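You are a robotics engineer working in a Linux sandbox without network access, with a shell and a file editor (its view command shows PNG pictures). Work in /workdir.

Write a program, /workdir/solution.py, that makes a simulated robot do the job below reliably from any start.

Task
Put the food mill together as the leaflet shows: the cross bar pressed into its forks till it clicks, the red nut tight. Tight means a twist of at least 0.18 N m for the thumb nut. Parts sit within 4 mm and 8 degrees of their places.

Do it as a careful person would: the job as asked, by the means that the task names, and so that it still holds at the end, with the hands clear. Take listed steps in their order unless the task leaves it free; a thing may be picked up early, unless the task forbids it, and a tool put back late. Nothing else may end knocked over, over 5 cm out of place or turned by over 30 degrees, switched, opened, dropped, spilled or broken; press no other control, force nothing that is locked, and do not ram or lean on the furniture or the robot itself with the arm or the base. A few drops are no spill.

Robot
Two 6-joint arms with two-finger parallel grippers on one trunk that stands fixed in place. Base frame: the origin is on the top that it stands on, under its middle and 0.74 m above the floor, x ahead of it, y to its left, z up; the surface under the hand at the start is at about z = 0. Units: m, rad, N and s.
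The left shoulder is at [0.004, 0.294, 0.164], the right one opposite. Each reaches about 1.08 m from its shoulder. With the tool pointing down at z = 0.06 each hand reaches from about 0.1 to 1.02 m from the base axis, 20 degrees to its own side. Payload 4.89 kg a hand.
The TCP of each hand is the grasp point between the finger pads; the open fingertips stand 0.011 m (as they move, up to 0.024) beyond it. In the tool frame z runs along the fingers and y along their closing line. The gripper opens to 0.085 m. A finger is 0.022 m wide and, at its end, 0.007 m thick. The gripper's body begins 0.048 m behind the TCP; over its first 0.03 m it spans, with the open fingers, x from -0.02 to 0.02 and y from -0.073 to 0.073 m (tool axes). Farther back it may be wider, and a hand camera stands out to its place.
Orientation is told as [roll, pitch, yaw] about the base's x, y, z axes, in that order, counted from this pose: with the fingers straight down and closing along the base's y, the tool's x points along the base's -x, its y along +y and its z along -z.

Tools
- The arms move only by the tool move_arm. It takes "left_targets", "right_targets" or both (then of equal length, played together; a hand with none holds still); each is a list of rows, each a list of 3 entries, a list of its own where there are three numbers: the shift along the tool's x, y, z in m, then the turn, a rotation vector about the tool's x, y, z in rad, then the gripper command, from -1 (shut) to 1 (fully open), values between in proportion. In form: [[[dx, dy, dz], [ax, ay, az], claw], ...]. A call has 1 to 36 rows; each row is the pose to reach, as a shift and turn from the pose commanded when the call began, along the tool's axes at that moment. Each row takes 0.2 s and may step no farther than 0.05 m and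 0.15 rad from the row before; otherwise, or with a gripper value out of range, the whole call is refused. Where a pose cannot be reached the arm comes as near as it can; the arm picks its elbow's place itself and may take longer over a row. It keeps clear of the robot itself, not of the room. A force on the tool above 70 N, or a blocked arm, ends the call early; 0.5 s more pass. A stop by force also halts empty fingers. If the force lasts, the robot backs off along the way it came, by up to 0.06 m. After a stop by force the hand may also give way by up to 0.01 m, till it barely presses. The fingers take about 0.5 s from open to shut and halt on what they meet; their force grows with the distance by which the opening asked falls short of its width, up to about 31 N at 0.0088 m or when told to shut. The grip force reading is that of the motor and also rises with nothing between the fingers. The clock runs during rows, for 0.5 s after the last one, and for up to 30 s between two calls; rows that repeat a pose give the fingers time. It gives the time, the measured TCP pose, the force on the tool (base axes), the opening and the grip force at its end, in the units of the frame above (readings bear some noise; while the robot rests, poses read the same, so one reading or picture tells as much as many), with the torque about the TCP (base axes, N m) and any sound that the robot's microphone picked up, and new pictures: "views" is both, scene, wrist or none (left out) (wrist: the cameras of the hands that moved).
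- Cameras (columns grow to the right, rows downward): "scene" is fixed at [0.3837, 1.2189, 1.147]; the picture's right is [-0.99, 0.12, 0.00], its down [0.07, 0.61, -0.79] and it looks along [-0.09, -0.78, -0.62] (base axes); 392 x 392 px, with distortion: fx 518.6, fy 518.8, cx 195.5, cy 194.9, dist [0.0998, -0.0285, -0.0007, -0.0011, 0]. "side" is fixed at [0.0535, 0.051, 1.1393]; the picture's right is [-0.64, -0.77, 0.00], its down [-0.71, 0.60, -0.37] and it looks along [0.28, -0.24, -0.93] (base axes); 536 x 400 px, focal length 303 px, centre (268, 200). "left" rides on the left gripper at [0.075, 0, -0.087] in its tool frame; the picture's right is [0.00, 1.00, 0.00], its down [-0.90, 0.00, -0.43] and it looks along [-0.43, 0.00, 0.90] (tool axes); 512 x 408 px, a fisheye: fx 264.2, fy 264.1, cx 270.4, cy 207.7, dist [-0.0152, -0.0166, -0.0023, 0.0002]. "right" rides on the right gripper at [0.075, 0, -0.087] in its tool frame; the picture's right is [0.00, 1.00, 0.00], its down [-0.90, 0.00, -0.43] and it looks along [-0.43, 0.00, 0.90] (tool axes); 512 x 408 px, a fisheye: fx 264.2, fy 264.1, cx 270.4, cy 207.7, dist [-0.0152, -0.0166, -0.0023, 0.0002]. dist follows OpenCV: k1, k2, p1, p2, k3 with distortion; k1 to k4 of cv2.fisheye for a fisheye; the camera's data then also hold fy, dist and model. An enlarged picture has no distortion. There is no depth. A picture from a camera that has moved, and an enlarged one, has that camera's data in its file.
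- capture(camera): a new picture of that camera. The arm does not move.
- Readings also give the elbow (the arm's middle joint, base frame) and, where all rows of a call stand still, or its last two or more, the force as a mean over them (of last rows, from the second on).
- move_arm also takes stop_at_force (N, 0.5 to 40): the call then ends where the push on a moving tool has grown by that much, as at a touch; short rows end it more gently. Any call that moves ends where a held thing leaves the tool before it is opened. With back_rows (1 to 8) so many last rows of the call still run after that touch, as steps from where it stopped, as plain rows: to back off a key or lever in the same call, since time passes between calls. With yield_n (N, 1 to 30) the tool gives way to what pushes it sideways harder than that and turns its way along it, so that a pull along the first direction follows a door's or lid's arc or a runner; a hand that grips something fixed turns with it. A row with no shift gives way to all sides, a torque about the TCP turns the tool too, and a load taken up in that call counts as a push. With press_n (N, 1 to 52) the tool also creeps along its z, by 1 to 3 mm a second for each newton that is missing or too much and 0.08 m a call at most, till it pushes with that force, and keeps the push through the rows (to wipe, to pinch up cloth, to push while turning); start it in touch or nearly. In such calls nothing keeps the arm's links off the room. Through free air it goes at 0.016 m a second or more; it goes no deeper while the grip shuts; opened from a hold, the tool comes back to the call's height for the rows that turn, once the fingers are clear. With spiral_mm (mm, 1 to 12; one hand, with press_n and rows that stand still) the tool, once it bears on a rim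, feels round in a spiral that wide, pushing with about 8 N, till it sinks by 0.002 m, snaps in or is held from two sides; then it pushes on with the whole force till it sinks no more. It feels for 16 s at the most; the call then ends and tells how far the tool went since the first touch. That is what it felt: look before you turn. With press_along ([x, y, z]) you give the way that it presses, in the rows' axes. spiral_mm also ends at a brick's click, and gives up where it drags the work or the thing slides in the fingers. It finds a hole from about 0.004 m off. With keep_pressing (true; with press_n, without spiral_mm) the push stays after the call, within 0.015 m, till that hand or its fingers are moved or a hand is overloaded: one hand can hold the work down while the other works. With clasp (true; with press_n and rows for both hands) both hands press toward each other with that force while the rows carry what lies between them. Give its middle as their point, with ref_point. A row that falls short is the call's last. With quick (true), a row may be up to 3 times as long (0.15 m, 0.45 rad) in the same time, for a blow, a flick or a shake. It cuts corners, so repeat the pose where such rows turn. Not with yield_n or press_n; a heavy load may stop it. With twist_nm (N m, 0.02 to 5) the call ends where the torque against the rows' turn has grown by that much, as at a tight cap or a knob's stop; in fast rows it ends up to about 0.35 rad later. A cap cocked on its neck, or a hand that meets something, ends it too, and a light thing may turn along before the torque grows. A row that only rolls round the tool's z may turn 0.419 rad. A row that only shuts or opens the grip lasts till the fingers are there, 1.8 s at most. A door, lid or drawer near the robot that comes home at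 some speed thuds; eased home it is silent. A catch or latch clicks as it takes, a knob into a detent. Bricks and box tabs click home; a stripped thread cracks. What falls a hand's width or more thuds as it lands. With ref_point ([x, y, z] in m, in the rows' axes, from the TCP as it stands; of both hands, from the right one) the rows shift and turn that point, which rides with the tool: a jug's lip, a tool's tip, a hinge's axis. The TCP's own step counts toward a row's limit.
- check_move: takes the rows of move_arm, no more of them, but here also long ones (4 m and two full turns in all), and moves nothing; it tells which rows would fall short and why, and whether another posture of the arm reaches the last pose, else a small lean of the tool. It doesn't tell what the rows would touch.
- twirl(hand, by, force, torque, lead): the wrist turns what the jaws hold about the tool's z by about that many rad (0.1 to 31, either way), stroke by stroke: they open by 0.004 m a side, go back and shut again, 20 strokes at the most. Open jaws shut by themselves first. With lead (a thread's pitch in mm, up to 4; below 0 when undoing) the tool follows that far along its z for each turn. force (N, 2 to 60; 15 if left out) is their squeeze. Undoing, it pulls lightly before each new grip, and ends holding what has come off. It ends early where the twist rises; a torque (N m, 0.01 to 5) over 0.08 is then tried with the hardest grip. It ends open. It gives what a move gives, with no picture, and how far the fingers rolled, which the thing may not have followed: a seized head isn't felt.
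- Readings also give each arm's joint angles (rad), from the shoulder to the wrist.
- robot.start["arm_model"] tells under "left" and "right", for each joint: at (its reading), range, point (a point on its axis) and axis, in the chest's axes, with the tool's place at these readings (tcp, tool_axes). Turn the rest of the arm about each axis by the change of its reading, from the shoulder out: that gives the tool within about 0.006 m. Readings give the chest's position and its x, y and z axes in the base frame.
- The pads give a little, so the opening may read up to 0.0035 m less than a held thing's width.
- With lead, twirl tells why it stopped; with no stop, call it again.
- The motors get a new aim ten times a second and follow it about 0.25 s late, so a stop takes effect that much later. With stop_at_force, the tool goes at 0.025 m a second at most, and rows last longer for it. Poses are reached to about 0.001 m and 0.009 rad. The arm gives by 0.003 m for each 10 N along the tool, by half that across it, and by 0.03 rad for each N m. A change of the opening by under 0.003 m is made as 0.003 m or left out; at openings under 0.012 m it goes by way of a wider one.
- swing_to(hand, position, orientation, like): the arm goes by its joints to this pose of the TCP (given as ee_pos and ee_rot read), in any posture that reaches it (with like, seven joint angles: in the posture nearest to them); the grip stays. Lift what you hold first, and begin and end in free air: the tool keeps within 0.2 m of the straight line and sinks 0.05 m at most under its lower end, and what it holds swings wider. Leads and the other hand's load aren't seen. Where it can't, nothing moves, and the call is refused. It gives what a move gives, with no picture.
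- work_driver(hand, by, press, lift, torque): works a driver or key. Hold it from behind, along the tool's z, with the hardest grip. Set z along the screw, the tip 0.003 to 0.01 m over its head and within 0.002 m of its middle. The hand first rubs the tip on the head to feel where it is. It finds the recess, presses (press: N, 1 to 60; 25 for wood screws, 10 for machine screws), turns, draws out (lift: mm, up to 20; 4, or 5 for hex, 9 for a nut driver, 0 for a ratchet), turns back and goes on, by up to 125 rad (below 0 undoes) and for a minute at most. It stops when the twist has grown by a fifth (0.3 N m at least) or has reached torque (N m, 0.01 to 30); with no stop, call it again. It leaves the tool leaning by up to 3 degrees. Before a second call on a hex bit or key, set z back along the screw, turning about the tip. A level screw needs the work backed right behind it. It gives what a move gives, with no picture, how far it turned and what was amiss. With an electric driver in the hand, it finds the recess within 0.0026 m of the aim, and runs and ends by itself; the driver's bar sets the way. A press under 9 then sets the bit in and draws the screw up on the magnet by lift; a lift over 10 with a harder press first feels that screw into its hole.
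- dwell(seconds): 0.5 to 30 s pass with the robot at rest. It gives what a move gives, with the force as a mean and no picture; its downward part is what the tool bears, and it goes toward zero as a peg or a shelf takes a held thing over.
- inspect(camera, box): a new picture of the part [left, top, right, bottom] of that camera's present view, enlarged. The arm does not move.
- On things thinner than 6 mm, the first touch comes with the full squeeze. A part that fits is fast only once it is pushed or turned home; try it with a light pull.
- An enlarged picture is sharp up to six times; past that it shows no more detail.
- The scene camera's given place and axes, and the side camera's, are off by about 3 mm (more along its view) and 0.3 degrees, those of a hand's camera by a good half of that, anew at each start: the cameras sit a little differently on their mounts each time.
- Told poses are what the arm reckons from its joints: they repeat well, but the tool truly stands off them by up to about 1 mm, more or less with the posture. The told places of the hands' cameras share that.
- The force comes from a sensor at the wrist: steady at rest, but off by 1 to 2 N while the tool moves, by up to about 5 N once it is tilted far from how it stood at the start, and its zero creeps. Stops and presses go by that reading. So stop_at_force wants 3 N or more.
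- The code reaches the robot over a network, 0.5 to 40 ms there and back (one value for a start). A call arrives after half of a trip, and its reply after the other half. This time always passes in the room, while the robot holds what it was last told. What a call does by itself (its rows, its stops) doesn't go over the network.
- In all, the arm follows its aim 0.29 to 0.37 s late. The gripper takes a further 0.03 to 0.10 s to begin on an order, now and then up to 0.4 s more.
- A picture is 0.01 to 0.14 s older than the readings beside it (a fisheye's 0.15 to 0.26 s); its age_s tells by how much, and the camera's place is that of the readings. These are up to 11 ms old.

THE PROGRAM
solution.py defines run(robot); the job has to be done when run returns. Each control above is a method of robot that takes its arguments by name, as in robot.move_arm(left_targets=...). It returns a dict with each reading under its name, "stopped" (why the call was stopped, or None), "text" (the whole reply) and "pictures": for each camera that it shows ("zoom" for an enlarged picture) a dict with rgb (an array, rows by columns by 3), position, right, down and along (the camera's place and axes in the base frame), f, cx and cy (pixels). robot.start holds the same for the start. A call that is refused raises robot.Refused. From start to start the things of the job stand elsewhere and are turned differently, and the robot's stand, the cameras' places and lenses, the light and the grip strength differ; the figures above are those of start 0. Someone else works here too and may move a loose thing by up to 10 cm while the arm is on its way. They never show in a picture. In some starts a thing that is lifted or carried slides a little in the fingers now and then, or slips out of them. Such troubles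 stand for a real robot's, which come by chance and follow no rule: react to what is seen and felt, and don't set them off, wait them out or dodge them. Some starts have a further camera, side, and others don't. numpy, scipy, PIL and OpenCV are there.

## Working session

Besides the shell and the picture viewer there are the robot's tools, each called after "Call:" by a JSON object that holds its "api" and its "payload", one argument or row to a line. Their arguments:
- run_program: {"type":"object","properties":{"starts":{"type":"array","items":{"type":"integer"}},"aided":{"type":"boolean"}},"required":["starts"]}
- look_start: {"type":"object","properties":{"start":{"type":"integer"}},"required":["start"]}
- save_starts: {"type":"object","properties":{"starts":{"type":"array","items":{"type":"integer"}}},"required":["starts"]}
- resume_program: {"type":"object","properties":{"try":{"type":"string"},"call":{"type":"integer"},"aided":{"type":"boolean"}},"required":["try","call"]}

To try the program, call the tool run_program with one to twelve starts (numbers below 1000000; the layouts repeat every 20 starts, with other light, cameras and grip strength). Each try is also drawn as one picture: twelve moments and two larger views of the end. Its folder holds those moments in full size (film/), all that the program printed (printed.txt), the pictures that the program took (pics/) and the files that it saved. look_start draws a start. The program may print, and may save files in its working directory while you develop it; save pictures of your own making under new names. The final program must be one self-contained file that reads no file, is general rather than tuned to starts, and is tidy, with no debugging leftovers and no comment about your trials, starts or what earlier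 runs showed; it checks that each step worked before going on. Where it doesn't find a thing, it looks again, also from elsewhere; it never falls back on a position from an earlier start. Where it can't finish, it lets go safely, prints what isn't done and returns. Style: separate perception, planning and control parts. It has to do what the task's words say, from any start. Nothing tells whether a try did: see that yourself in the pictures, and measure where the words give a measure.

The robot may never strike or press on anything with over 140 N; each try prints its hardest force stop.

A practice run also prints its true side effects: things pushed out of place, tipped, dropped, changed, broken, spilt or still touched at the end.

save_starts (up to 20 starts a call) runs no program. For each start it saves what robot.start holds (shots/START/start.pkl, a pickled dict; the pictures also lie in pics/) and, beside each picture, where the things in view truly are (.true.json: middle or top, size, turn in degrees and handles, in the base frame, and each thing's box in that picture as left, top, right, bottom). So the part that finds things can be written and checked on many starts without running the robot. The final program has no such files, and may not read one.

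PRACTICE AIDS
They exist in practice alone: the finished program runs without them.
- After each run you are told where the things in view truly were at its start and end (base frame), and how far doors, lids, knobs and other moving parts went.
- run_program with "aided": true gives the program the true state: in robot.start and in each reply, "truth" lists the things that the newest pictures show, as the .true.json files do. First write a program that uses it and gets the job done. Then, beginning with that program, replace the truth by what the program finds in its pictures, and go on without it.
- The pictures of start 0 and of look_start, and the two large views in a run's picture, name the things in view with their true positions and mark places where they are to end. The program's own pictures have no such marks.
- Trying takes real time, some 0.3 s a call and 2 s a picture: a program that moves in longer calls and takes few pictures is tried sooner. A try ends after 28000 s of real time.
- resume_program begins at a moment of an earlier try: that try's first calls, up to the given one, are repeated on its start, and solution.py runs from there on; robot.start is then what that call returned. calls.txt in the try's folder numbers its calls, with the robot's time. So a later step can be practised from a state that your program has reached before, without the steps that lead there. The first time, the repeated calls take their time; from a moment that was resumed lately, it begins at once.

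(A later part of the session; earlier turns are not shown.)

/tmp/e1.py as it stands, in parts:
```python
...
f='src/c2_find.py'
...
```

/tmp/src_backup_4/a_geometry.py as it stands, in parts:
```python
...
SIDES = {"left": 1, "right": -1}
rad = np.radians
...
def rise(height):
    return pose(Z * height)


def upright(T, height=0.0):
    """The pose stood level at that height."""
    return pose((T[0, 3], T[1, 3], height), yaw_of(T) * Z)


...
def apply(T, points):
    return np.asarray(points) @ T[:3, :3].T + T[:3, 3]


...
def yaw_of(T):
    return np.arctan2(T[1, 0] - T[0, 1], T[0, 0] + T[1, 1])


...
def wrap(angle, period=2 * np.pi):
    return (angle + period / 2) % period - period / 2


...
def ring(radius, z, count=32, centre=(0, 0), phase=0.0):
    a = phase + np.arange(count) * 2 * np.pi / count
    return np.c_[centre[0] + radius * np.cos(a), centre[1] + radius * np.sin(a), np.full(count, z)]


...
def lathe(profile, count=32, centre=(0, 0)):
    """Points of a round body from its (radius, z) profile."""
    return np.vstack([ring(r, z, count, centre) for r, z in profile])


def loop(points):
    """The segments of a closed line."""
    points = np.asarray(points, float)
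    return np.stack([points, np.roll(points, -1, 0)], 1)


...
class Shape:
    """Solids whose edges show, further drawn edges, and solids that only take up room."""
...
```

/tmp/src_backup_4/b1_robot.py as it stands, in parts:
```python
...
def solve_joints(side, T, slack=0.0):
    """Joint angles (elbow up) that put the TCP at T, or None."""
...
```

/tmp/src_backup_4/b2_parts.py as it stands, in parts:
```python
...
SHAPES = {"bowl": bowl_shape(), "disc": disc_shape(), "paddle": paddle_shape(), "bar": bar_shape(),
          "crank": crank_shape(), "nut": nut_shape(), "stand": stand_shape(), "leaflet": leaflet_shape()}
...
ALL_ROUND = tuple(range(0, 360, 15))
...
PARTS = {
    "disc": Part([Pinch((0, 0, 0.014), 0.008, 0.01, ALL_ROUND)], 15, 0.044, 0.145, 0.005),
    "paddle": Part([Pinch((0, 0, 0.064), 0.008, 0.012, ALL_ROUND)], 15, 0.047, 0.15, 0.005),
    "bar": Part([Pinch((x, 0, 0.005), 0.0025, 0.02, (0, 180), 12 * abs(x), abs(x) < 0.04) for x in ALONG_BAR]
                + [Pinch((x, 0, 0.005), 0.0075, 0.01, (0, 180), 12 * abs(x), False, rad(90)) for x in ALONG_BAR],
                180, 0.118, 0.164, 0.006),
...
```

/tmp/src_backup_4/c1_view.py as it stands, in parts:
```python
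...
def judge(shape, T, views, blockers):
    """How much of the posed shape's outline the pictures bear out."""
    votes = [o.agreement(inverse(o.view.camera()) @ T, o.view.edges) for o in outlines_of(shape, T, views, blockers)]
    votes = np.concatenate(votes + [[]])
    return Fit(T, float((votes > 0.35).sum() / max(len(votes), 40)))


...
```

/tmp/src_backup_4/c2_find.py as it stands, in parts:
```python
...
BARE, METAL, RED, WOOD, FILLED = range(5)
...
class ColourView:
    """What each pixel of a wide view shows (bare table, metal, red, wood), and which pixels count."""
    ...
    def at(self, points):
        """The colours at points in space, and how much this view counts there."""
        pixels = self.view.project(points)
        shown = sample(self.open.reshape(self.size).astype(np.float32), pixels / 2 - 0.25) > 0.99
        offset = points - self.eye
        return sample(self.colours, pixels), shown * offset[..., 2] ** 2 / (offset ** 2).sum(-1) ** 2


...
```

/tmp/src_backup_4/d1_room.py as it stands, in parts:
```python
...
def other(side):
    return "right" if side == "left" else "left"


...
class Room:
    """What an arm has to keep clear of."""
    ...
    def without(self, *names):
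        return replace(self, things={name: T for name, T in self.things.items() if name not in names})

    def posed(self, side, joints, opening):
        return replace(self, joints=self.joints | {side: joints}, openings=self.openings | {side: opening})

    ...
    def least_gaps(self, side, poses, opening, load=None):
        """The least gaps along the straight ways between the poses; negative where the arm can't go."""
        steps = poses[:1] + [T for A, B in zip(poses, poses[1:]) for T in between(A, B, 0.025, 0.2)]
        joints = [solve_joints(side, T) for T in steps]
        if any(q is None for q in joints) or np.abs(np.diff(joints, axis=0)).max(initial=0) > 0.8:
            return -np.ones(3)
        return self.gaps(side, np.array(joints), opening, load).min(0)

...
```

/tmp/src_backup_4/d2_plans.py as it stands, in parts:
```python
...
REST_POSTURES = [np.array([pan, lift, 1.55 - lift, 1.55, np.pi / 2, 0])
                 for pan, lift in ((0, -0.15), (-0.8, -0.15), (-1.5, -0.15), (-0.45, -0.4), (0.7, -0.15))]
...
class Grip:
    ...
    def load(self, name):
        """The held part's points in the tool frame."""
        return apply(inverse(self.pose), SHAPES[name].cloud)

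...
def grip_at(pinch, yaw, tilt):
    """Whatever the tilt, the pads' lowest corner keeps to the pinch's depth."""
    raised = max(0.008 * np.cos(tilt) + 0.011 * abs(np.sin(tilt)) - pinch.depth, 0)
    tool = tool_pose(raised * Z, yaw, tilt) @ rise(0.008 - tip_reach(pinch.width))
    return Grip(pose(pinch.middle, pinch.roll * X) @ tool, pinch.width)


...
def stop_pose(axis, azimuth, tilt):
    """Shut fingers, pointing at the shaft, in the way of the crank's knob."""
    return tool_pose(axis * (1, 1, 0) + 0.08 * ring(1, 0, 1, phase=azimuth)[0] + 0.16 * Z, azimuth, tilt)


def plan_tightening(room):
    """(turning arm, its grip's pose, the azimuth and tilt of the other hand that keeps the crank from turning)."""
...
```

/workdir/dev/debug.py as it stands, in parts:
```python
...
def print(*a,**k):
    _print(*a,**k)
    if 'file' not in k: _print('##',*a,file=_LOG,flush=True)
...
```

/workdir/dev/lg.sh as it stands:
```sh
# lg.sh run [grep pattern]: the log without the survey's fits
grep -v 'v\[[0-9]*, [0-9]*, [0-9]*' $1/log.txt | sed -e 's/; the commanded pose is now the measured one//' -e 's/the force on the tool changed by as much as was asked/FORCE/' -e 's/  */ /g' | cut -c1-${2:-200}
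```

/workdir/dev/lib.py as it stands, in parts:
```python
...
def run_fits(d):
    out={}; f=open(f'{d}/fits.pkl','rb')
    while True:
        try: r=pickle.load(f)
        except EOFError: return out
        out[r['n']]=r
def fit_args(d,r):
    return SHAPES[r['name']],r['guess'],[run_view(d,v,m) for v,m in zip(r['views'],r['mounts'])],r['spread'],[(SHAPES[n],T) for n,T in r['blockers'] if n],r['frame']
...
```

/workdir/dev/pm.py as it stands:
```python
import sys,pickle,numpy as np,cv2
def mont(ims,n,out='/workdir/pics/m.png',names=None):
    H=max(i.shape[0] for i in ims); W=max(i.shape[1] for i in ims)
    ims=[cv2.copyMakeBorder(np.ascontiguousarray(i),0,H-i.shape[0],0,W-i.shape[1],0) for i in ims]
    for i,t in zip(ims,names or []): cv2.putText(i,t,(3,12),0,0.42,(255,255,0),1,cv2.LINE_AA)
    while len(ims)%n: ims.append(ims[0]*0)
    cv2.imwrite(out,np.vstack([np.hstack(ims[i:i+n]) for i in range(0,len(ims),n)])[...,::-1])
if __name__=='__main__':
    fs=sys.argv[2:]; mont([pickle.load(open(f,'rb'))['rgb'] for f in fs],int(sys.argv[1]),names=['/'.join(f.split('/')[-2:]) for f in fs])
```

View /workdir/pics/m.png

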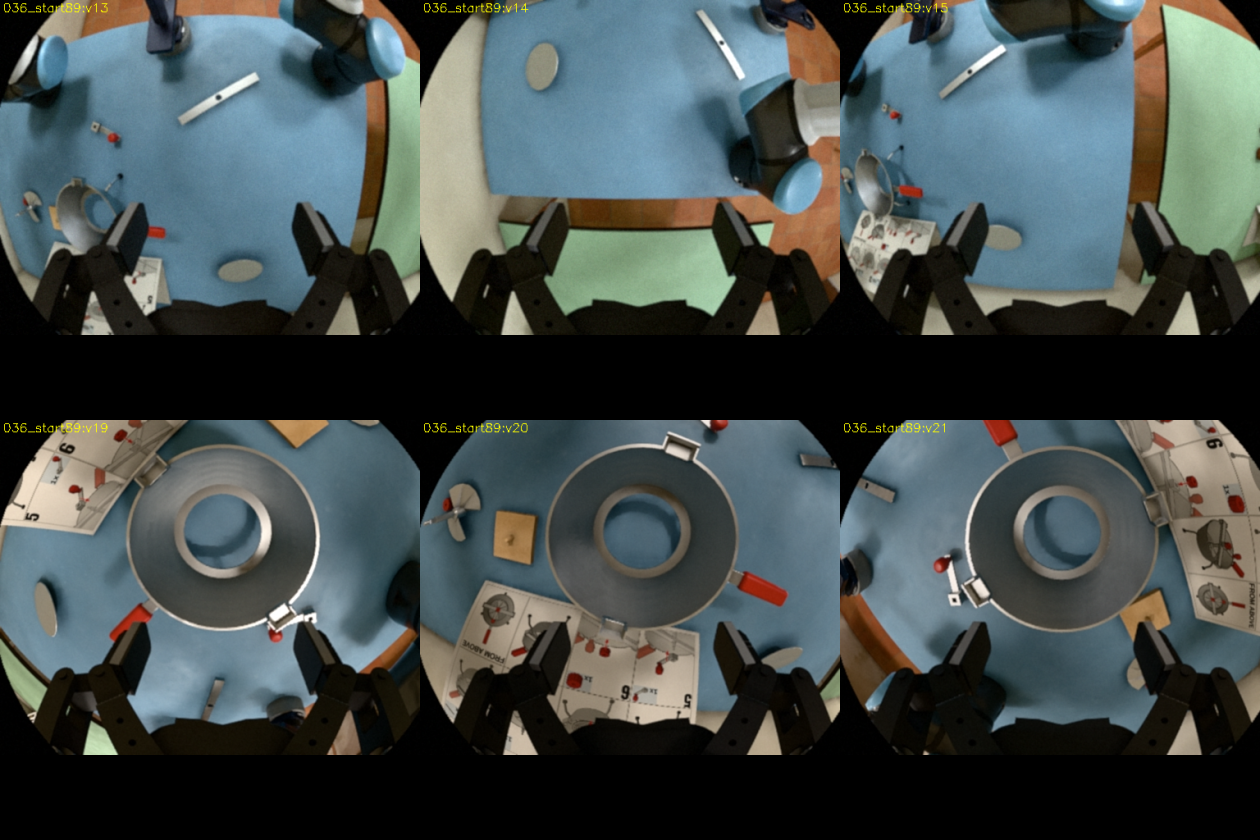

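```bash
cd /workdir; for d in runs/0[23]*_start*; do [ -f $d/log.txt ] || continue; awk -v d=$(basename $d) '/^> mount/{p=$3} /^> /{s=$2} /left the tool/{print d, p, s, $0}' $d/log.txt | sed -e 's/the commanded pose.*//' -e 's/F=\[[^]]*\]//' -e 's/the held thing left the tool;//' | cut -c1-170; done
```

```text
022_start1 bar take c114 t236 move r n3  p=[201.1 233.3  51.6]  open=0.0 right joints allow a turn about the tool's z of: [2.967, -2.269] | stopped in row 3 (right hand):
022_start1 bar take ## Trying again: the right arm didn't get through: stopped in row 3 (right hand):  
022_start1 bar sits c166 t353 move l n5  p=[399.4 115.8 209.9]  open=30.4 left joints allow a turn about the tool's z of: [1.92, -4.014] | stopped in row 3 (left hand):  
022_start1 bar sits ## Stopping: the left arm didn't get through: stopped in row 3 (left hand):  
023_start44 disc aim c49 t130 move r n19  p=[ 503.1 -194.7  171.3]  open=0.0 heard: thud | stopped in row 9 (right hand):  
023_start44 disc aim ## Trying again: the right arm didn't get through: stopped in row 9 (right hand):  
023_start44 bar sits c147 t350 move r n5  p=[416.   -3.2 209.3]  open=29.5 stopped in row 3 (right hand):  
023_start44 crank aim c164 t377 move r n16  p=[291.9 138.4 190. ]  open=0.0 stopped in row 6 (right hand):  
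023_start44 crank aim ## Trying again: the right arm didn't get through: stopped in row 6 (right hand):  
023_start46 bar sits c121 t267 move l n5  p=[330.4 120.4 202.8]  open=30.5 stopped in row 3 (left hand):  
023_start48 bar sits c114 t255 move l n5  p=[381.6  -6.3 202.6]  open=29.9 stopped in row 3 (left hand):  
023_start50 bar sits c118 t281 move r n5  p=[433.4 -49.4 209.8]  open=30.4 stopped in row 3 (right hand):  
024_start45 bar aim c118 t278 move r n22  p=[ 535.8 -342.2  164.1]  open=0.0 stopped in row 8 (right hand):  
024_start45 bar aim ## Trying again: the right arm didn't get through: stopped in row 8 (right hand):  
024_start45 bar aim c149 t355 move r n22  p=[ 542.8 -303.9  136.5]  open=0.0 stopped in row 11 (right hand):  
024_start45 bar aim ## Trying again: the right arm didn't get through: stopped in row 11 (right hand):  
024_start52 bar aim c89 t200 move r n18  p=[282.6 168.1 210.5]  open=0.0 heard: thud | stopped in row 9 (right hand):  
024_start52 bar aim ## Trying again: the right arm didn't get through: stopped in row 9 (right hand):  
024_start53 paddle aim c81 t191 move r n14  p=[ 488.  -281.5  168.6]  open=0.0 stopped in row 5 (right hand):  
024_start53 paddle aim ## Trying again: the right arm didn't get through: stopped in row 5 (right hand):  
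024_start53 bar sits c156 t366 move r n5  p=[414.2 -42.7 203. ]  open=30.7 stopped in row 3 (right hand):  
024_start54 bar sits c141 t350 move r n5  p=[301.9 -31.6 204.2]  open=30.4 stopped in row 3 (right hand):  
024_start56 bar aim c115 t257 move r n16  p=[ 475.3 -301.7  157.5]  open=0.0 heard: thud | stopped in row 9 (right hand):  
024_start56 bar aim ## Trying again: the right arm didn't get through: stopped in row 9 (right hand):  
024_start57 bar aim c115 t266 move r n4  p=[ 429.5 -185.4  187.8]  open=0.0 stopped in row 4 (right hand):  
024_start57 bar aim ## Trying again: the right arm didn't get through: stopped in row 4 (right hand):  
024_start58 bar sits c131 t283 move r n5  p=[294.7  94.3 209. ]  open=30.4 stopped in row 3 (right hand):  
024_start59 bar sits c112 t245 move r n5  p=[ 394.4 -123.5  203.1]  open=29.6 stopped in row 3 (right hand):  
029_start67 bar sits c110 t238 move r n5  p=[205.4 128.1 208.7]  open=30.0 stopped in row 3 (right hand):  
029_start75 bar sits c139 t323 move r n5  p=[ 340.3 -162.5  209.5]  open=29.6 stopped in row 3 (right hand):  
030_start60 bar sits c114 t264 move r n5  p=[361.9 -65.4 209.4]  open=30.4 stopped in row 3 (right hand):  
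030_start61 disc grasp c48 t131 move l n3  p=[ 258.1 -100.8   55.8]  open=0.0 stopped in row 3 (left hand):  
030_start61 disc aim c76 t195 move l n15  p=[309.8 -64.1 186. ]  open=0.0 stopped in row 6 (left hand):  
030_start61 bar sits c177 t402 move r n5  p=[398.2 115.8 201.8]  open=30.4 stopped in row 3 (right hand):  
030_start61 crank aim c194 t430 move l n22  p=[491.8 445.9 126.3]  open=0.0 stopped in row 7 (left hand):  
030_start62 bar sits c135 t323 move r n5  p=[ 249.4 -132.3  205.3]  open=30.0 stopped in row 3 (right hand):  
030_start63 bar grasp c92 t208 move l n3  p=[429.1 313.9  53.3]  open=0.0 stopped in row 3 (left hand):  
030_start63 bar aim c122 t281 move r n19  p=[438.  284.9 197.5]  open=0.0 heard: thud | stopped in row 6 (right hand):  
030_start63 bar aim c153 t359 move r n19  p=[397.6 260.3 202.6]  open=0.0 stopped in row 9 (right hand):  
030_start63 bar sits c246 t553 move r n5  p=[327.2  40.6 203.4]  open=30.0 stopped in row 3 (right hand):  
030_start63 bar sits c276 t618 move l n5  p=[326.8  41.7 193.6]  open=29.7 stopped in row 3 (left hand):  
030_start63 bar sits c369 t798 move l n5  p=[326.4  40.8 208.4]  open=30.0 stopped in row 3 (left hand):  
030_start64 bar sits c125 t277 move r n5  p=[417.2  -3.2 209.3]  open=30.0 stopped in row 3 (right hand):  
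030_start65 bar sits c137 t305 move r n5  p=[332.2  99.3 206.1]  open=30.1 stopped in row 4 (right hand):  
030_start66 bar sits c115 t254 move l n5  p=[330.9 120.  210.3]  open=30.9 head pan, tilt: [-0.086, 1.15] | stopped in row 3 (left hand):  
030_start68 bar sits c118 t291 move l n5  p=[380.8  -4.  203.5]  open=30.4 stopped in row 3 (left hand):  
030_start69 bar sits c104 t233 move r n5  p=[ 429.  -198.3  204.2]  open=30.4 stopped in row 3 (right hand):  
030_start70 paddle aim c79 t211 move r n21  p=[ 463.5 -403.1  148.2]  open=0.0 stopped in row 6 (right hand):  
030_start70 bar sits c187 t462 move r n5  p=[431.1 -51.4 208. ]  open=30.4 stopped in row 4 (right hand):  
030_start72 bar sits c117 t296 move l n5  p=[410.8 220.  203.5]  open=30.0 stopped in row 3 (left hand):  
034_start66 bar sits c95 t473 move l n5  p=[329.9 119.7 204.3]  open=30.3 head pan, tilt: [-0.086, 1.15] | stopped in row 3 (left hand):  
035_start73 disc aim c51 t144 move l n22  p=[ 282.9 -296.5  137.1]  open=0.0 heard: thud | stopped in row 11 (left hand):  
035_start73 bar sits c154 t372 move r n5  p=[417.5 -42.1 207.1]  open=30.4 stopped in row 4 (right hand):  
035_start74 bar sits c124 t296 move r n5  p=[299.  -29.2 203.3]  open=30.4 stopped in row 3 (right hand):  
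035_start74 crank aim c141 t322 move l n18  p=[482.5 215.4 102. ]  open=0.0 stopped in row 5 (left hand):  
035_start76 bar sits c144 t333 move r n5  p=[ 376.9 -121.8  203.4]  open=30.4 stopped in row 3 (right hand):  
035_start77 bar aim c106 t242 move r n22  p=[293.8  92.3 131.5]  open=0.0 stopped in row 7 (right hand):  
035_start77 bar sits c154 t347 move r n5  p=[ 434.3 -184.8  204.8]  open=29.6 stopped in row 3 (right hand):  
035_start77 crank aim c172 t377 move l n18  p=[ 242.3 -120.7  173.2]  open=0.0 heard: thud | stopped in row 9 (left hand):  
035_start78 bar set_down c93 t217 move r n22  p=[111.6 240.5 178.2]  open=0.0 head pan, tilt: [0.112, 1.201] | stopped in row 6 (right hand):  
035_start78 bar sits c154 t387 move r n5  p=[294.7  94.  202.1]  open=30.0 head pan, tilt: [0.112, 1.201] | stopped in row 3 (right hand):  
035_start78 bar aim c233 t533 move r n20  p=[ 468.5 -258.1  103.6]  open=0.0 head pan, tilt: [0.112, 1.201] | stopped in row 5 (right hand):  
035_start78 bar sits c318 t721 move l n5  p=[295.2  95.3 203.5]  open=30.3 head pan, tilt: [0.112, 1.201] | stopped in row 3 (left hand):  
035_start79 bar sits c118 t284 move r n5  p=[ 394.9 -122.2  203.6]  open=29.9 stopped in row 3 (right hand):  
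035_start80 bar sits c111 t258 move r n5  p=[361.4 -65.1 202.8]  open=29.5 stopped in row 3 (right hand):  
035_start81 bar sits c114 t261 move r n5  p=[399.  116.1 207.5]  open=31.2 stopped in row 3 (right hand):  
035_start82 bar sits c113 t258 move r n5  p=[ 257.9 -133.2  204.9]  open=29.9 stopped in row 3 (right hand):  
035_start83 bar sits c112 t252 move l n5  p=[325.6  42.4 202.5]  open=30.4 stopped in row 3 (left hand):  
035_start84 bar sits c124 t283 move r n5  p=[415.3  -3.6 209. ]  open=30.4 stopped in row 3 (right hand):  
035_start92 bar sits c115 t274 move r n5  p=[417.9 226.5 202.5]  open=29.9 stopped in row 4 (right hand):  
036_start85 paddle aim c77 t190 move r n19  p=[ 499.  -179.   203.3]  open=0.0 stopped in row 8 (right hand):  
036_start85 bar sits c167 t384 move r n5  p=[332.8  98.4 207.6]  open=30.8 stopped in row 3 (right hand):  
036_start85 crank aim c185 t416 move l n18  p=[449.4 303.7 125. ]  open=0.0 stopped in row 6 (left hand):  
036_start86 bar sits c114 t251 move l n5  p=[329.7 119.6 204.1]  open=30.0 stopped in row 3 (left hand):  
036_start87 bar sits c110 t247 move r n5  p=[206.7 127.7 202.1]  open=30.0 stopped in row 3 (right hand):  
036_start87 crank aim c128 t278 move l n19  p=[496.7 281.4  91.4]  open=0.0 stopped in row 4 (left hand):  
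036_start88 bar sits c125 t306 move l n5  p=[380.2  -6.2 209.7]  open=29.6 stopped in row 3 (left hand):  
036_start89 disc set_down c41 t122 move r n22  p=[377.6 130.8 272.9]  open=0.0 heard: thud | stopped in row 20 (right hand):  
036_start89 bar grasp c170 t424 move r n3  p=[113.8 155.4  52.8]  open=0.0 stopped in row 3 (right hand):  
036_start89 bar sits c223 t544 move r n5  p=[ 428.6 -198.2  197.4]  open=30.4 stopped in row 3 (right hand):  
036_start90 bar grasp c97 t236 move r n3  p=[261.7 198.9  51.4]  open=0.0 stopped in row 3 (right hand):  
036_start90 bar sits c146 t341 move r n5  p=[431.9 -51.1 202.9]  open=30.0 stopped in row 3 (right hand):  
036_start91 bar sits c117 t259 move l n5  p=[406.8 120.7 203.3]  open=30.4 stopped in row 3 (left hand):  
036_start93 disc aim c51 t140 move l n22  p=[ 283.  -298.   131.5]  open=0.0 stopped in row 10 (left hand):  
036_start93 bar aim c149 t359 move r n18  p=[262.8 112.8 157.3]  open=0.0 stopped in row 6 (right hand):  
036_start93 bar sits c237 t559 move l n5  p=[418.6 -41.7 201.4]  open=30.1 stopped in row 3 (left hand):  
036_start93 bar sits c329 t736 move l n5  p=[418.1 -42.2 208.9]  open=30.4 stopped in row 3 (left hand):  
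036_start94 disc grasp c50 t139 move l n3  p=[ 239.9 -311.1   55.6]  open=0.0 stopped in row 3 (left hand):  
036_start94 bar grasp c126 t300 move r n3  p=[ 69.1 253.3  53.5]  open=0.0 stopped in row 3 (right hand):  
036_start94 bar aim c159 t389 move r n17  p=[ 38.9 202.5 110.4]  open=0.0 stopped in row 5 (right hand):  
036_start94 bar sits c210 t518 move r n5  p=[299.8 -30.1 210.3]  open=30.0 stopped in row 3 (right hand):  
036_start95 bar sits c138 t337 move r n5  p=[ 341.3 -162.   195.4]  open=30.0 stopped in row 3 (right hand):  
036_start96 bar sits c136 t299 move r n5  p=[ 376.5 -121.3  203.3]  open=29.9 stopped in row 3 (right hand):  
036_start97 paddle aim c85 t207 move r n16  p=[ 582.4 -411.4  176.9]  open=0.0 stopped in row 6 (right hand):  
036_start97 nut aim c198 t446 move r n22  p=[ 517.9 -396.1  144.3]  open=0.0 stopped in row 11 (right hand):  
036_start97 nut set_down c308 t962 move r n22  p=[ 482.9 -606.7   68.7]  open=0.0 stopped in row 12 (right hand):  
036_start97 nut aim c458 t1447 move r n22  p=[ 507.9 -416.6  123.3]  open=0.0 stopped in row 10 (right hand):  
```

```bash
cd /workdir; cat > dev/t22.py <<'E'
exec(open('/workdir/dev/lib.py').read())
PIN=Shape([SHAPES['disc'].drawn[0].points])
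HOLE=Shape([],[loop(ring(0.05,0,48))],[lathe([(0.001,-0.02),(0.001,-0.021)],6)])
for d in sorted(glob.glob('/workdir/runs/03[56]_start*')):
    F=run_fits(d); out=[]
    for n,r in F.items():
        if r['name']=='disc' and 0.04<r['pose'][2,3]<0.05 and not r['frame'] is not None and r['support']>0.3:
            s,g,vs,sp,bl,fr=fit_args(d,r)
            if len(vs)==3 and n%8: continue
            cv=ColourView(vs[0]); c,w=cv.at(apply(r['pose'],ring(0.03,0.003,16))[None])
            out.append('%d%s sup %.2f pin %s hole %.2f metal %.2f'%(n,r['views'],r['support'],np.round([judge(PIN,r['pose'],[v],bl).support for v in vs],2),judge(HOLE,r['pose'],vs[:1],[]).support,c[0,:,METAL].mean()))
    print(d[-11:],' | '.join(out[::2][:4]) if '89' not in d else '\n'.join(out))
E
OMP_NUM_THREADS=1 python dev/t22.py
```

```text
035_start73 69[28, 29] sup 0.86 pin [0.74 0.53] hole 0.31 metal 1.00 | 83[37, 39] sup 0.87 pin [0.28 0.78] hole 0.07 metal 1.00
035_start74 53[18, 19] sup 0.83 pin [0.67 0.8 ] hole 0.28 metal 1.00 | 62[24, 26] sup 0.79 pin [0.39 0.92] hole 0.21 metal 1.00
035_start76 64[22, 23] sup 0.84 pin [0.49 0.32] hole 0.38 metal 1.00 | 75[28, 30] sup 0.78 pin [0.49 0.85] hole 0.28 metal 1.00
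035_start77 60[21, 22] sup 0.87 pin [0.79 0.89] hole 0.22 metal 1.00 | 71[27, 29] sup 0.77 pin [0.68 0.81] hole 0.05 metal 1.00
035_start78 49[18, 19] sup 0.84 pin [0.84 0.75] hole 0.32 metal 1.00 | 60[24, 26] sup 0.71 pin [0.27 0.8 ] hole 0.15 metal 1.00
035_start79 57[18, 19] sup 0.88 pin [0.71 0.82] hole 0.27 metal 1.00 | 68[24, 26] sup 0.90 pin [0.81 0.92] hole 0.21 metal 1.00
035_start80 53[18, 19] sup 0.60 pin [0.13 0.38] hole 0.26 metal 1.00 | 64[24, 26] sup 0.72 pin [0.28 0.73] hole 0.25 metal 1.00
035_start81 56[18, 19] sup 0.88 pin [0.69 0.38] hole 0.36 metal 1.00 | 65[24, 26] sup 0.81 pin [0.4  0.83] hole 0.18 metal 1.00
035_start82 52[18, 19] sup 0.92 pin [0.94 1.  ] hole 0.28 metal 1.00 | 65[24, 26] sup 0.80 pin [0.47 0.79] hole 0.18 metal 1.00
035_start83 53[18, 19] sup 0.85 pin [0.63 0.65] hole 0.30 metal 1.00 | 66[24, 26] sup 0.76 pin [0.51 0.81] hole 0.13 metal 0.96
035_start84 61[22, 23] sup 0.81 pin [0.54 0.75] hole 0.29 metal 1.00 | 71[28, 30] sup 0.85 pin [0.34 0.94] hole 0.19 metal 1.00
035_start92 55[15, 16] sup 0.85 pin [0.86 0.7 ] hole 0.30 metal 1.00 | 85[23, 25] sup 0.70 pin [0.37 0.82] hole 0.26 metal 1.00
036_start85 56[18, 19] sup 0.93 pin [0.79 0.75] hole 0.21 metal 1.00 | 109[36, 38] sup 0.89 pin [0.71 0.8 ] hole 0.26 metal 1.00
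036_start86 54[18, 19] sup 0.91 pin [0.74 0.82] hole 0.32 metal 1.00 | 63[24, 26] sup 0.94 pin [0.8  0.97] hole 0.25 metal 1.00
036_start87 52[18, 19] sup 0.94 pin [0.74 0.64] hole 0.30 metal 1.00 | 62[24, 26] sup 0.78 pin [0.54 0.84] hole 0.31 metal 1.00
036_start88 49[18, 19] sup 0.90 pin [0.77 0.85] hole 0.24 metal 1.00 | 60[24, 26] sup 0.71 pin [0.27 0.7 ] hole 0.18 metal 1.00
036_start89 80[19, 20, 21] sup 0.57 pin [0. 0. 0.] hole 0.96 metal 0.00
88[19, 20, 21] sup 0.57 pin [0. 0. 0.] hole 0.96 metal 0.00
96[19, 20, 21] sup 0.56 pin [0. 0. 0.] hole 0.96 metal 0.00
111[26, 28] sup 0.36 pin [0.06 0.  ] hole 0.57 metal 0.28
132[41, 43] sup 0.40 pin [0. 0.] hole 0.64 metal 0.29
036_start90 52[18, 19] sup 0.83 pin [0.58 0.8 ] hole 0.35 metal 1.00 | 61[24, 26] sup 0.75 pin [0.32 0.83] hole 0.14 metal 1.00
036_start91 49[18, 19] sup 0.88 pin [0.69 0.79] hole 0.27 metal 1.00 | 62[24, 26] sup 0.80 pin [0.5  0.47] hole 0.26 metal 1.00
036_start93 93[38, 39] sup 0.83 pin [0.54 0.74] hole 0.14 metal 1.00 | 104[44, 46] sup 0.78 pin [0.46 0.9 ] hole 0.20 metal 1.00
036_start94 79[28, 29] sup 0.83 pin [0.77 0.66] hole 0.22 metal 1.00 | 90[34, 36] sup 0.77 pin [0.46 0.83] hole 0.10 metal 1.00
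036_start95 59[24, 25] sup 0.76 pin [0.39 0.43] hole 0.26 metal 1.00 | 71[30, 32] sup 0.75 pin [0.46 0.9 ] hole 0.11 metal 1.00
036_start96 56[18, 19] sup 0.84 pin [0.68 0.83] hole 0.24 metal 1.00 | 75[26, 28] sup 0.76 pin [0.56 0.68] hole 0.24 metal 1.00
036_start97 59[21, 22] sup 0.89 pin [0.71 0.86] hole 0.24 metal 1.00 | 101[37, 39] sup 0.85 pin [0.42 0.9 ] hole 0.09 metal 1.00
```

```bash
cd /workdir; sh dev/lg.sh runs/036_start87 330 | awk '/tighten_nut/{f=1} f' | grep -v "^ fit" | head -50; ls runs/036_start87/*.pkl | grep -v "/v[0-9]"
```

```text
> tighten_nut
c188 t396 move l n3 p=[222. 137. 259.6] F=[ 0.3 0.3 -1.2] open=0.0 
c189 t401 move l n22 p=[320.8 97.3 209.3] F=[ 1.4 0.5 -2.2] open=0.0 
c190 t404 move l n7 p=[345.7 89.7 183.8] F=[ 1.5 0.6 -2.5] open=0.0 
c191 t408 move l n9 {'stop_at_force': 5} p=[282.1 106.7 160.1] F=[ 2.5 0.5 -2.6] open=0.0 
c192 t409 move r n3 p=[ 488.4 -285.7 350.3] F=[ 0.4 -0.2 0.2] open=39.9 
c193 t414 move r n20 p=[241.2 112.2 265.1] F=[ 0.9 -0.6 -0.1] open=39.9 right hand out of reach, approached as far as the arm can: row 17 (row 17: the arm would meet the other arm; short by 0.016 m and 0.0 rad)
c194 t415 move r n5 p=[240. 109.7 265.9] F=[ 0.4 -0.1 0.6] open=39.9 right hand out of reach, approached as far as the arm can: row 2 (row 2: the arm would meet the other arm; short by 0.017 m and 0.0 rad)
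## Trying again: the right arm didn't get through: it fell short.
> recover nut
> free_hands
> survey bowl nut
c195 t419 move r n19 p=[ 489.1 -285.9 349.6] F=[ 0.8 -0.3 0.2] open=39.9 
c196 t421 move l n3 p=[282.2 106.7 160.1] F=[ 2.4 0.5 -2.5] open=85.2 
c197 t424 move l n12 p=[280.3 119.1 400.4] F=[ 0.2 0.2 -0.7] open=85.2 
c199 t427 move l n10 p=[329.5 340.2 419.7] F=[ 0.4 -0.2 -0.2] open=85.2 
c201 t431 move l n12 p=[489. 286.4 350.7] F=[-0.1 0.2 0.2] open=85.2 
c202 t432 move r n3 p=[ 489.1 -285.8 349.6] F=[0.3 0.3 0.3] open=84.9 
c203 t435 move r n11 p=[ 280.5 -120.4 400.6] F=[ 1.1 -0.6 0.1] open=84.9 
c205 t439 move r n17 p=[ 360.3 -359.1 420.3] F=[0.7 0. 0.3] open=84.9 
c207 t443 move r n17 p=[ 329.9 -339.9 420.2] F=[ 0.5 -0.3 0.3] open=84.9 
> tighten_nut
c209 t450 move r n3 p=[ 329.9 -339.9 420.2] F=[ 0.9 -0.7 -0.2] open=0.0 
c210 t455 move r n20 p=[345.6 88.9 184. ] F=[ 1.6 -1.2 -0.3] open=0.0 
c211 t459 move r n10 {'stop_at_force': 5} p=[282.2 106.4 160.3] F=[ 1.4 -1.6 -0.8] open=0.0 
c212 t461 move l n3 p=[488.9 286.4 350.7] F=[0. 0.6 0.4] open=40.5 
c213 t465 move l n14 p=[204.9 127.8 239.6] F=[-0.1 0.5 0.6] open=40.5 
> sits nut left
c216 t467 move l n3 p=[204.1 126.8 209.2] F=[-0.1 0.1 0.2] open=40.5 
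c217 t470 move l n8 {'stop_at_force': 5} p=[204.4 126.6 179.8] F=[0.2 0.5 0.1] open=40.5 
c218 t534 twir l n0 {'by': 20, 'lead': 1.0, 'torque': 0.27} p=[206.1 128. 177.2] F=[-0.5 0. 0.3] open=40.5 fingers rolled: 19.024 | strokes: 7
c219 t595 twir l n0 {'by': 20, 'lead': 1.0, 'torque': 0.27} p=[206.3 127.9 173.7] F=[0.2 0.4 0.1] open=40.5 fingers rolled: 15.708 | strokes: 6
c220 t653 twir l n0 {'by': 20, 'lead': 1.0, 'torque': 0.27} p=[206.7 128.1 172.5] F=[0.5 0.5 0.1] open=39.9 fingers rolled: 6.632 | strokes: 6 | stopped: the twist at the wrist rose to the torque asked for
c221 t654 move l n3 p=[206.7 128.1 172.5] F=[0.1 0.4 0.3] open=44.7 
c222 t656 move l n5 p=[207.7 127.8 252.4] F=[0. 0.2 0. ] open=44.7 
c223 t658 move r n5 p=[345.7 89.6 184.4] F=[ 0.7 -1.2 -0.1] open=0.0 
> sits nut left
## Done: tighten the nut.
> free_hands
c226 t663 move l n15 p=[487.4 286.8 350.1] F=[-0.1 0.2 0.2] open=44.7 
c227 t666 move r n16 p=[ 489.3 -285.9 351. ] F=[ 0.7 -0.2 -0.3] open=0.0 
runs/036_start87/fits.pkl
runs/036_start87/state.pkl
runs/036_start87/state1.pkl
runs/036_start87/state2.pkl
runs/036_start87/state3.pkl
runs/036_start87/state4.pkl
runs/036_start87/state5.pkl
runs/036_start87/state6.pkl
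```

```bash
cd /workdir; sh dev/lg.sh runs/036_start97 260 | awk '/tighten_nut/{f=1} f' | head -150 | grep -v "^ fit.* \(stand\|bowl\)" | cut -c1-260 | head -110
```

```text
> tighten_nut
c257 t558 move r n7 p=[ 488.4 -285.3 350.5] F=[ 0.3 0.3 -1.1] open=40.0 
c258 t560 move l n3 p=[488.3 285.2 351. ] F=[ 0.5 0. -1.2] open=0.0 
c259 t565 move l n20 p=[452.7 -41.1 184.9] F=[-2.1 -1.4 0. ] open=0.0 
c260 t569 move l n10 {'stop_at_force': 5} p=[ 443.1 -105.9 159.8] F=[-2.6 -1.3 0.8] open=0.0 
c261 t573 move r n17 p=[ 429.8 -185.8 234.2] F=[ 0.9 0. -0.9] open=40.0 
> sits nut right
 fit153 nut v[89, 90] sup 0.90 p=[ 428.9 -185.9 147.8] r=[ 6.2 0.8 -71.8] | d p=[ 0.2 -1.1 0. ] r=[0. 0.7 0.2]
 fit154 nut v[89, 90] sup 0.91 p=[ 428.9 -185.9 147.9] r=[ 6.2 0.8 -71.7] | d p=[ 0.2 -1.1 0.1] r=[-0. 0.7 0.2]
c264 t575 move r n3 p=[ 429.2 -185.2 205.2] F=[ 1.2 -0.2 -0.3] open=40.0 
c265 t578 move r n8 {'stop_at_force': 5} p=[ 428.8 -186. 175.4] F=[ 0.5 -0.4 -1.2] open=40.0 
c266 t643 twir r n0 {'by': 20, 'lead': 1.0, 'torque': 0.27} p=[ 431.3 -184.4 179. ] F=[ 1.5 0.1 -1.5] open=40.5 fingers rolled: 19.722 | strokes: 7
c267 t704 twir r n0 {'by': 20, 'lead': 1.0, 'torque': 0.27} p=[ 431.3 -184.6 179.7] F=[ 1.4 0.2 -1.7] open=40.5 fingers rolled: 15.708 | strokes: 6
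c268 t765 twir r n0 {'by': 20, 'lead': 1.0, 'torque': 0.27} p=[ 431.6 -183.9 178.9] F=[ 0.1 0.2 -0.7] open=39.5 fingers rolled: 15.708 | strokes: 6
c269 t826 twir r n0 {'by': 20, 'lead': 1.0, 'torque': 0.27} p=[ 431. -185.7 179.3] F=[ 1.2 1.1 -0.6] open=39.5 fingers rolled: 15.708 | strokes: 6
c270 t886 twir r n0 {'by': 20, 'lead': 1.0, 'torque': 0.27} p=[ 431.9 -185.7 179.1] F=[ 0.7 0.6 -0.9] open=40.5 fingers rolled: 15.708 | strokes: 6
c271 t887 move r n3 p=[ 431.9 -185.7 179.1] F=[ 0.7 0.8 -1.2] open=45.2 
c272 t889 move r n5 p=[ 430.9 -185.3 258.8] F=[ 1. 0. -0.1] open=45.5 
c273 t890 move l n4 p=[452.6 -41. 183.7] F=[-2.5 -1.7 0.5] open=0.0 
> sits nut right
 fit156 nut v[91, 92] sup 0.76 p=[ 427.9 -184.6 146. ] r=[ -1. -3.8 -74.8] | d p=[-1.7 0.1 0. ] r=[ 1.3 -3.5 -3. ]
 fit157 nut v[91, 92] sup 0.83 p=[ 429.2 -184. 148.2] r=[ 0.5 -5.3 -74.5] | d p=[-1.9 1.5 2.2] r=[ 3.2 -3.7 -2.7]
## The nut doesn't catch this way up; turning it over.
 state10 after c275
> mount nut
 plan nut right move rest [ 0. -0.1] tilt 34 grip [-12. -3.2 -4.9] 0.2s
c276 t896 move l n20 p=[488.2 286.2 350.3] F=[-0.2 -0.7 -1.2] open=0.0 
> grasp nut right
c277 t897 move r n3 p=[ 431. -185.2 258.8] F=[ 0.9 0.5 -0.4] open=40.5 
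c278 t902 move r n22 p=[ 421.8 -217. 239.7] F=[ 0.8 0.1 -1.1] open=40.5 
c279 t907 move r n20 p=[ 424.5 -236.8 236.3] F=[ 0.7 0.3 -0.2] open=40.5 
 fit158 nut v[93, 94] sup 0.00 p=[ 427.9 -184.6 16. ] r=[109.3 143. -0. ] | d p=[ 0. -0. 0.] r=[-0. -0. 0.]
 fit159 nut v[93, 94] sup 0.83 p=[ 427.5 -181.6 162.8] r=[106. 139.5 1.6] | d p=[-2.1 1.5 0.9] r=[2.3 0.2 0.3]
c282 t909 move r n3 p=[ 422.6 -236. 236.3] F=[ 1. -0.1 -0.7] open=40.5 
c283 t912 move r n9 {'stop_at_force': 5} p=[ 425.6 -212.5 198.3] F=[ 0.7 -0.4 -0.7] open=40.5 
 fit161 nut v[95, 96] sup 0.00 p=[ 428.8 -182.2 16. ] r=[108.9 143.3 -0. ] | d p=[ 0. -0. 0.] r=[-0. -0. 0.]
 fit162 nut v[95, 96] sup 0.77 p=[ 427.5 -181.8 163.1] r=[106. 139.4 1.4] | d p=[ 0.2 -0.1 0.3] r=[-0. -0.1 -0.1]
 fit163 nut v[95, 96] sup 0.18 p=[271.9 66. 0.1] r=[-0. 0. -0.1] | d p=[0.9 1. 0.1] r=[-0. 0. -0.1]
 fit164 nut v[95, 96] sup 0.14 p=[276.2 65.9 -5.7] r=[-0.4 1.8 -0.3] | d p=[ 5.2 0.9 -5.7] r=[-0.4 1.8 -0.3]
 fit165 nut v[95, 96] sup 0.14 p=[267.3 63. 12.3] r=[-69.4 63.5 50.6] | d p=[ 0.2 -0.3 -0. ] r=[0. 0. 0.1]
 fit166 nut v[95, 96] sup 0.14 p=[265.2 61.6 9.4] r=[-68.9 63.1 50. ] | d p=[-1.7 0.8 -2.8] r=[-0.3 -0.6 -0.5]
 fit167 nut v[95, 96] sup 0.18 p=[307.5 74.7 12.2] r=[ 102.8 53.9 -113.3] | d p=[-2.2 0.5 -0. ] r=[-0. -0. 0.3]
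 fit168 nut v[95, 96] sup 0.32 p=[292. 67. 2.5] r=[ 104.2 57.5 -105.8] | d p=[ 13.8 1.4 -10.4] r=[0.1 4.9 4.2]
c286 t916 move r n3 p=[ 424.5 -212. 198.5] F=[ 0.5 0.2 -0.5] open=40.5 
c287 t918 move r n9 {'stop_at_force': 5} p=[ 427.1 -195.2 168.4] F=[ 1.1 -0.3 -0.3] open=40.5 
c288 t920 move r n3 p=[ 427.1 -195.4 168.8] F=[ 0.8 -1.4 1.5] open=27.2 
c289 t922 move r n4 {'stop_at_force': 4} p=[ 427.6 -194.6 193.3] F=[ 1.5 0.2 -1.6] open=27.2 
> set_down
c290 t931 move r n22 p=[ 508.1 -590.8 59. ] F=[ 2.5 0.6 -2.9] open=27.2 
 fit170 nut v[97, 98] sup 0.76 p=[ 503.9 -595.3 47.9] r=[ 100.1 56.3 -110.2] | d p=[ 1.8 -0.1 0.3] r=[-0.1 -0.3 0.7]
 fit171 nut v[97, 98] sup 0.80 p=[ 503.6 -595.5 47. ] r=[ 100.6 57.8 -111.3] | d p=[ 1.2 -0.1 1.1] r=[-1.5 -0.6 -0.3]
c293 t933 move r n3 p=[ 509.9 -589.7 38.7] F=[ 2.9 0.3 -2. ] open=27.2 
c294 t936 move r n10 {'stop_at_force': 4} p=[ 509.5 -590. 26.5] F=[ 2.2 -0.3 -1.2] open=27.2 stopped in row 9 (right hand): FORCE; the commanded pose now lies on the row's line, as far along as the tool got
c295 t937 move r n3 p=[ 509.5 -590. 26.5] F=[ 2.1 0.4 -1.7] open=40.0 
c296 t939 move r n5 p=[ 557.4 -542.9 70.1] F=[ 2.5 0.2 -1.7] open=40.0 
 state11 after c296
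> mount nut
 plan nut right move rest [ 0. -0.1] tilt 56 grip [-12.6 -3.4 25.7] 0.1s
> grasp nut right
c297 t944 move r n21 p=[ 455.2 -644.7 95.4] F=[ 1.1 -0.7 0. ] open=40.0 
 fit172 nut v[99, 100] sup 0.42 p=[ 508.4 -594.7 12.7] r=[ 97.4 58.5 -109.2] | d p=[-2.8 2.2 0.4] r=[ 0. -0. 2.2]
 fit173 nut v[99, 100] sup 0.93 p=[ 508.8 -595.2 13.8] r=[ 101.3 41.8 -101.6] | d p=[-3.5 5.5 -1.2] r=[14.4 3.8 -0.5]
c300 t946 move r n5 p=[ 444.9 -627.5 96. ] F=[ 0.2 -0.5 -0.3] open=40.0 
c301 t950 move r n9 {'stop_at_force': 5} p=[ 467.6 -618.8 63.1] F=[-0.1 0. 0.1] open=40.0 
 fit174 nut v[101, 102] sup 0.39 p=[ 508.9 -594.8 12.6] r=[ 92.8 61.9 -105.7] | d p=[ 0.1 -2.2 0.4] r=[ 0. -0. 8.1]
 fit175 nut v[101, 102] sup 0.90 p=[ 509.2 -595.4 13.7] r=[ 101.4 41.8 -101.5] | d p=[-0.2 0.4 -0.2] r=[ 0. 0.1 -0. ]
c304 t951 move r n3 p=[ 467.9 -617.9 63. ] F=[ 0.5 0. -0.6] open=40.0 
c305 t954 move r n8 {'stop_at_force': 5} p=[ 486.6 -609.3 33.9] F=[-0.1 -1. -0.1] open=40.0 
c306 t956 move r n3 p=[ 486.5 -609.4 34.2] F=[ 0. -0.6 1. ] open=26.0 
c307 t957 move r n3 p=[ 486.8 -609.5 58.8] F=[ 1.1 -0.6 -0.8] open=26.0 
> set_down
c308 t962 move r n22 p=[ 482.9 -606.7 68.7] F=[ 1.2 0.4 -1.5] open=0.0 stopped in row 12 (right hand): the held thing left the tool
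## Trying again: something slipped out of the right hand.
> recover nut
> free_hands
> survey bowl nut
c309 t966 move r n16 p=[ 488.3 -286. 350.6] F=[ 1.4 -0.1 -1.1] open=0.0 
c310 t968 move l n3 p=[488.3 286.1 350.2] F=[ 0.2 -0.7 -0.9] open=85.3 
c311 t971 move l n11 p=[279.8 120.1 399.8] F=[ 0.4 -0.1 -0.6] open=85.3 
c313 t975 move l n17 p=[360.9 359.6 420.3] F=[-0.5 -0.1 -0.5] open=85.3 
c315 t979 move l n17 p=[330.7 340.2 420.3] F=[ 0.2 -0.2 -0.9] open=85.3 
c317 t981 move l n8 p=[488. 285.2 349.9] F=[ 0. 0.3 -0.6] open=85.3 
c318 t983 move r n3 p=[ 488.5 -286. 350.5] F=[ 1.3 0.2 -0.7] open=85.3 
c319 t986 move r n11 p=[ 279.9 -119.9 399.8] F=[ 2. 0.2 -1.4] open=85.3 
c321 t990 move r n17 p=[ 360.9 -360. 419.6] F=[ 1.4 0.3 -0.5] open=85.3 
c323 t994 move r n17 p=[ 329.7 -340.5 420.2] F=[ 2.4 0.6 -1.6] open=85.3 
 state12 after c324
> mount nut
 plan nut right fit rest [ 0. -0.1] tilt 0 grip [ 0. 0. 27.1] 0.7s
> grasp nut right
c325 t1003 move r n3 p=[ 329.7 -340.5 420.1] F=[ 2.1 0.5 -1.4] open=40.8 
c326 t1007 move r n17 p=[ 449.4 -603.1 106.4] F=[ 1.3 -0.4 -0.3] open=40.8 
 fit182 nut v[109, 110] sup 0.94 p=[ 452. -604.9 0.5] r=[ 0. 0. 11.6] | d p=[ 3.1 -0.9 0.5] r=[ 0. 0. 11.6]
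c329 t1009 move r n4 p=[ 451.5 -605.2 106.1] F=[ 0.7 0. -0.8] open=40.8 
c330 t1012 move r n9 {'stop_at_force': 5} p=[ 452.2 -604.8 62.5] F=[ 1.7 0. -0.8] open=40.5 
 fit183 nut v[111, 112] sup 0.91 p=[ 451.9 -605. 0.5] r=[ 0.1 -0. 11.6] | d p=[-0. -0.2 0.5] r=[ 0.1 -0. 0.1]
c333 t1014 move r n3 p=[ 452.4 -604.8 62.6] F=[ 1.1 0.3 -1. ] open=40.5 
c334 t1017 move r n9 {'stop_at_force': 5} p=[ 451.4 -605.4 28. ] F=[ 1.2 0. -0.6] open=40.5 
c335 t1019 move r n3 p=[ 451.4 -605.4 28. ] F=[ 1. 0.3 -0.5] open=26.7 
c336 t1020 move r n3 p=[ 451.6 -605.2 52.9] F=[ 1. 0.2 -0.8] open=26.7 
> insert
> aim
c337 t1025 move r n19 p=[ 445.2 -176.1 205.5] F=[ 1.4 -0.4 -0.5] open=26.7 
 fit184 nut v[113, 114] sup 0.75 p=[ 445.1 -176.5 178.3] r=[-0.2 1. 18.3] | d p=[-0. -0.4 0.1] r=[-0.1 0.5 0.1]
 fit185 nut v[113, 114] sup 0.75 p=[ 445.2 -176.4 178.2] r=[ 0. 1. 18.4] | d p=[-0.1 -0.3 0.3] r=[-0.3 0.4 -0. ]
 fit187 paddle v[113, 115] sup 0.39 p=[ 429.7 -182.4 47. ] r=[ 0. -0.5 62. ] | d p=[ 0.8 1.4 -0. ] r=[-0.4 1.3 -0.6]
## Trying again: the paddle doesn't show where it was fitted.
> recover nut
> free_hands
> set_down
```

```bash
cd /workdir; cat > dev/t23.py <<'E'
exec(open('/workdir/dev/lib.py').read())
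for d in sorted(glob.glob('/workdir/runs/03[56]_start*'),key=lambda d:int(d.split('start')[1])%20):
    if '89' in d: continue
    s=pickle.load(open(sorted(glob.glob(d+'/state?*.pkl'),key=os.path.getmtime)[-1],'rb')); f=pickle.load(open(d+'/state.pkl','rb'))
    th=dict(s['things']); th['nut']=upright(f['things']['nut'],0.153)
    room=Room(th,s['walls'],{k:REST_POSTURES[0] for k in SIDES},{k:0.04 for k in SIDES})
    t=time.time(); side,grip,az,tilt=plan_tightening(room); t=time.time()-t
    stop=stop_pose(th['nut'][:3,3],az,tilt); holder=other(side)
    work=room.without('nut','paddle').posed(holder,solve_joints(holder,stop),0); T=th['nut']@grip
    gs=[upright(th['nut'],0.153)@grip_at(PARTS['nut'].pinches[0],y,0).pose for y in rad(ALL_ROUND[1::2])]
    al=[work.least_gaps(side,[G],0.04)[0] for G in gs]
    print(d[-7:],int(d.split('start')[1])%20,side,'az %.0f tilt %.0f'%(np.degrees(wrap(az-yaw_of(th['bowl'])-rad(77))),np.degrees(tilt)),'hold %.3f look %.3f'%(work.least_gaps(side,[T],0.04)[0],work.least_gaps(side,[T@rise(-0.06)],0.04)[0]),'out %.3f'%work.least_gaps(side,[T@rise(-0.08)],0.04)[0],np.round(np.array(al)*1e3).astype(int),'%.1fs'%t)
E
OMP_NUM_THREADS=1 python dev/t23.py
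```

```text
start80 0 right az -20 tilt 70 hold -0.002 look 0.029 out 0.045 [  -13    -2    -2   -13   -18   -18   -13 -1000   -16   -13   -18   -18] 0.4s
start81 1 left az -140 tilt 70 hold -0.001 look 0.029 out 0.045 [-18 -18 -13 -18 -15 -14 -18 -18 -13  -1  -3 -14] 0.4s
start82 2 left az -40 tilt 80 hold -0.001 look 0.028 out 0.044 [-19 -19 -15  -4  -1 -13 -19 -19 -15  -4  -1 -13] 0.4s
start83 3 right az -10 tilt 70 hold 0.000 look 0.030 out 0.046 [-18 -15  -4   0 -11 -18 -18 -15 -12 -20 -11 -18] 0.4s
start84 4 left az -130 tilt 70 hold -0.002 look 0.029 out 0.045 [-18 -13 -16 -17 -13 -18 -18 -13  -2  -2 -13 -18] 0.3s
start85 5 left az -10 tilt 80 hold 0.003 look 0.030 out 0.046 [   -8    -2 -1000   -18   -19   -18    -8     3   -10   -18   -19   -18] 0.3s
start86 6 right az -10 tilt 80 hold 0.003 look 0.031 out 0.046 [ -9   3  -8 -18 -19 -18  -9  -2  -8 -18 -19 -18] 0.3s
start87 7 left az -10 tilt 80 hold 0.003 look 0.031 out 0.046 [-10 -18 -19 -18  -8  -2 -10 -18 -19 -18  -8   3] 0.4s
start88 8 right az -30 tilt 70 hold -0.002 look 0.029 out 0.045 [ -2  -2 -13 -18 -18 -13 -17 -16 -13 -18 -18 -13] 0.3s
start90 10 left az 50 tilt 70 hold -0.001 look 0.029 out 0.045 [-18 -13 -18 -18 -14  -3  -1 -13 -18 -18 -14 -15] 0.4s
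start91 11 right az -10 tilt 80 hold 0.003 look 0.030 out 0.046 [-18  -8   3 -10 -18 -19 -18  -8  -2 -10 -18 -19] 0.4s
start92 12 left az -10 tilt 70 hold -0.001 look 0.030 out 0.046 [-18 -14 -14 -18 -18 -12  -1  -3 -14 -18 -18 -12] 0.4s
start93 13 left az -120 tilt 70 hold -0.002 look 0.029 out 0.045 [  -18   -18   -13   -17 -1000   -13   -18   -18   -13    -2    -2   -13] 0.3s
start73 13 right az -10 tilt 80 hold -0.002 look 0.027 out 0.043 [   -3    -2   -14   -19   -19   -15 -1000    -2   -14   -19   -19   -15] 0.3s
start94 14 left az -120 tilt 70 hold 0.004 look 0.033 out 0.047 [   -8   -17   -18   -17    -7     4    -8   -17   -18   -17    -7 -1000] 0.3s
start74 14 right az -10 tilt 80 hold 0.003 look 0.031 out 0.046 [-18  -9  -2  -9 -18 -19 -18  -9   3  -9 -18 -19] 0.3s
start95 15 right az 30 tilt 70 hold -0.001 look 0.030 out 0.046 [  -18   -18   -12    -1    -3   -14   -18 -1000   -12   -18   -14   -14] 0.4s
start76 16 left az -150 tilt 80 hold 0.002 look 0.030 out 0.046 [ -2 -10 -19 -19 -18  -8   2 -10 -19 -19 -18  -8] 0.4s
start96 16 left az -150 tilt 80 hold 0.002 look 0.030 out 0.045 [ -2 -11 -19 -19 -17  -7   2 -11 -19 -19 -17  -7] 0.4s
start77 17 left az -150 tilt 80 hold 0.001 look 0.029 out 0.045 [-17  -7  -2 -11 -19 -19 -17  -7   1 -11 -19 -19] 0.4s
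start97 17 left az -160 tilt 80 hold 0.000 look 0.029 out 0.045 [-12  -1  -6 -17 -19 -19 -12   0  -6 -17 -19 -19] 0.4s
start78 18 left az 150 tilt 70 hold 0.002 look 0.032 out 0.047 [  -16    -7 -1000    -9   -17   -18   -16    -6     2    -9   -17   -18] 0.3s
start79 19 left az -130 tilt 70 hold -0.001 look 0.030 out 0.046 [  -14   -14 -1000   -12   -18   -18   -14    -3    -1   -12   -18   -18] 0.4s
```

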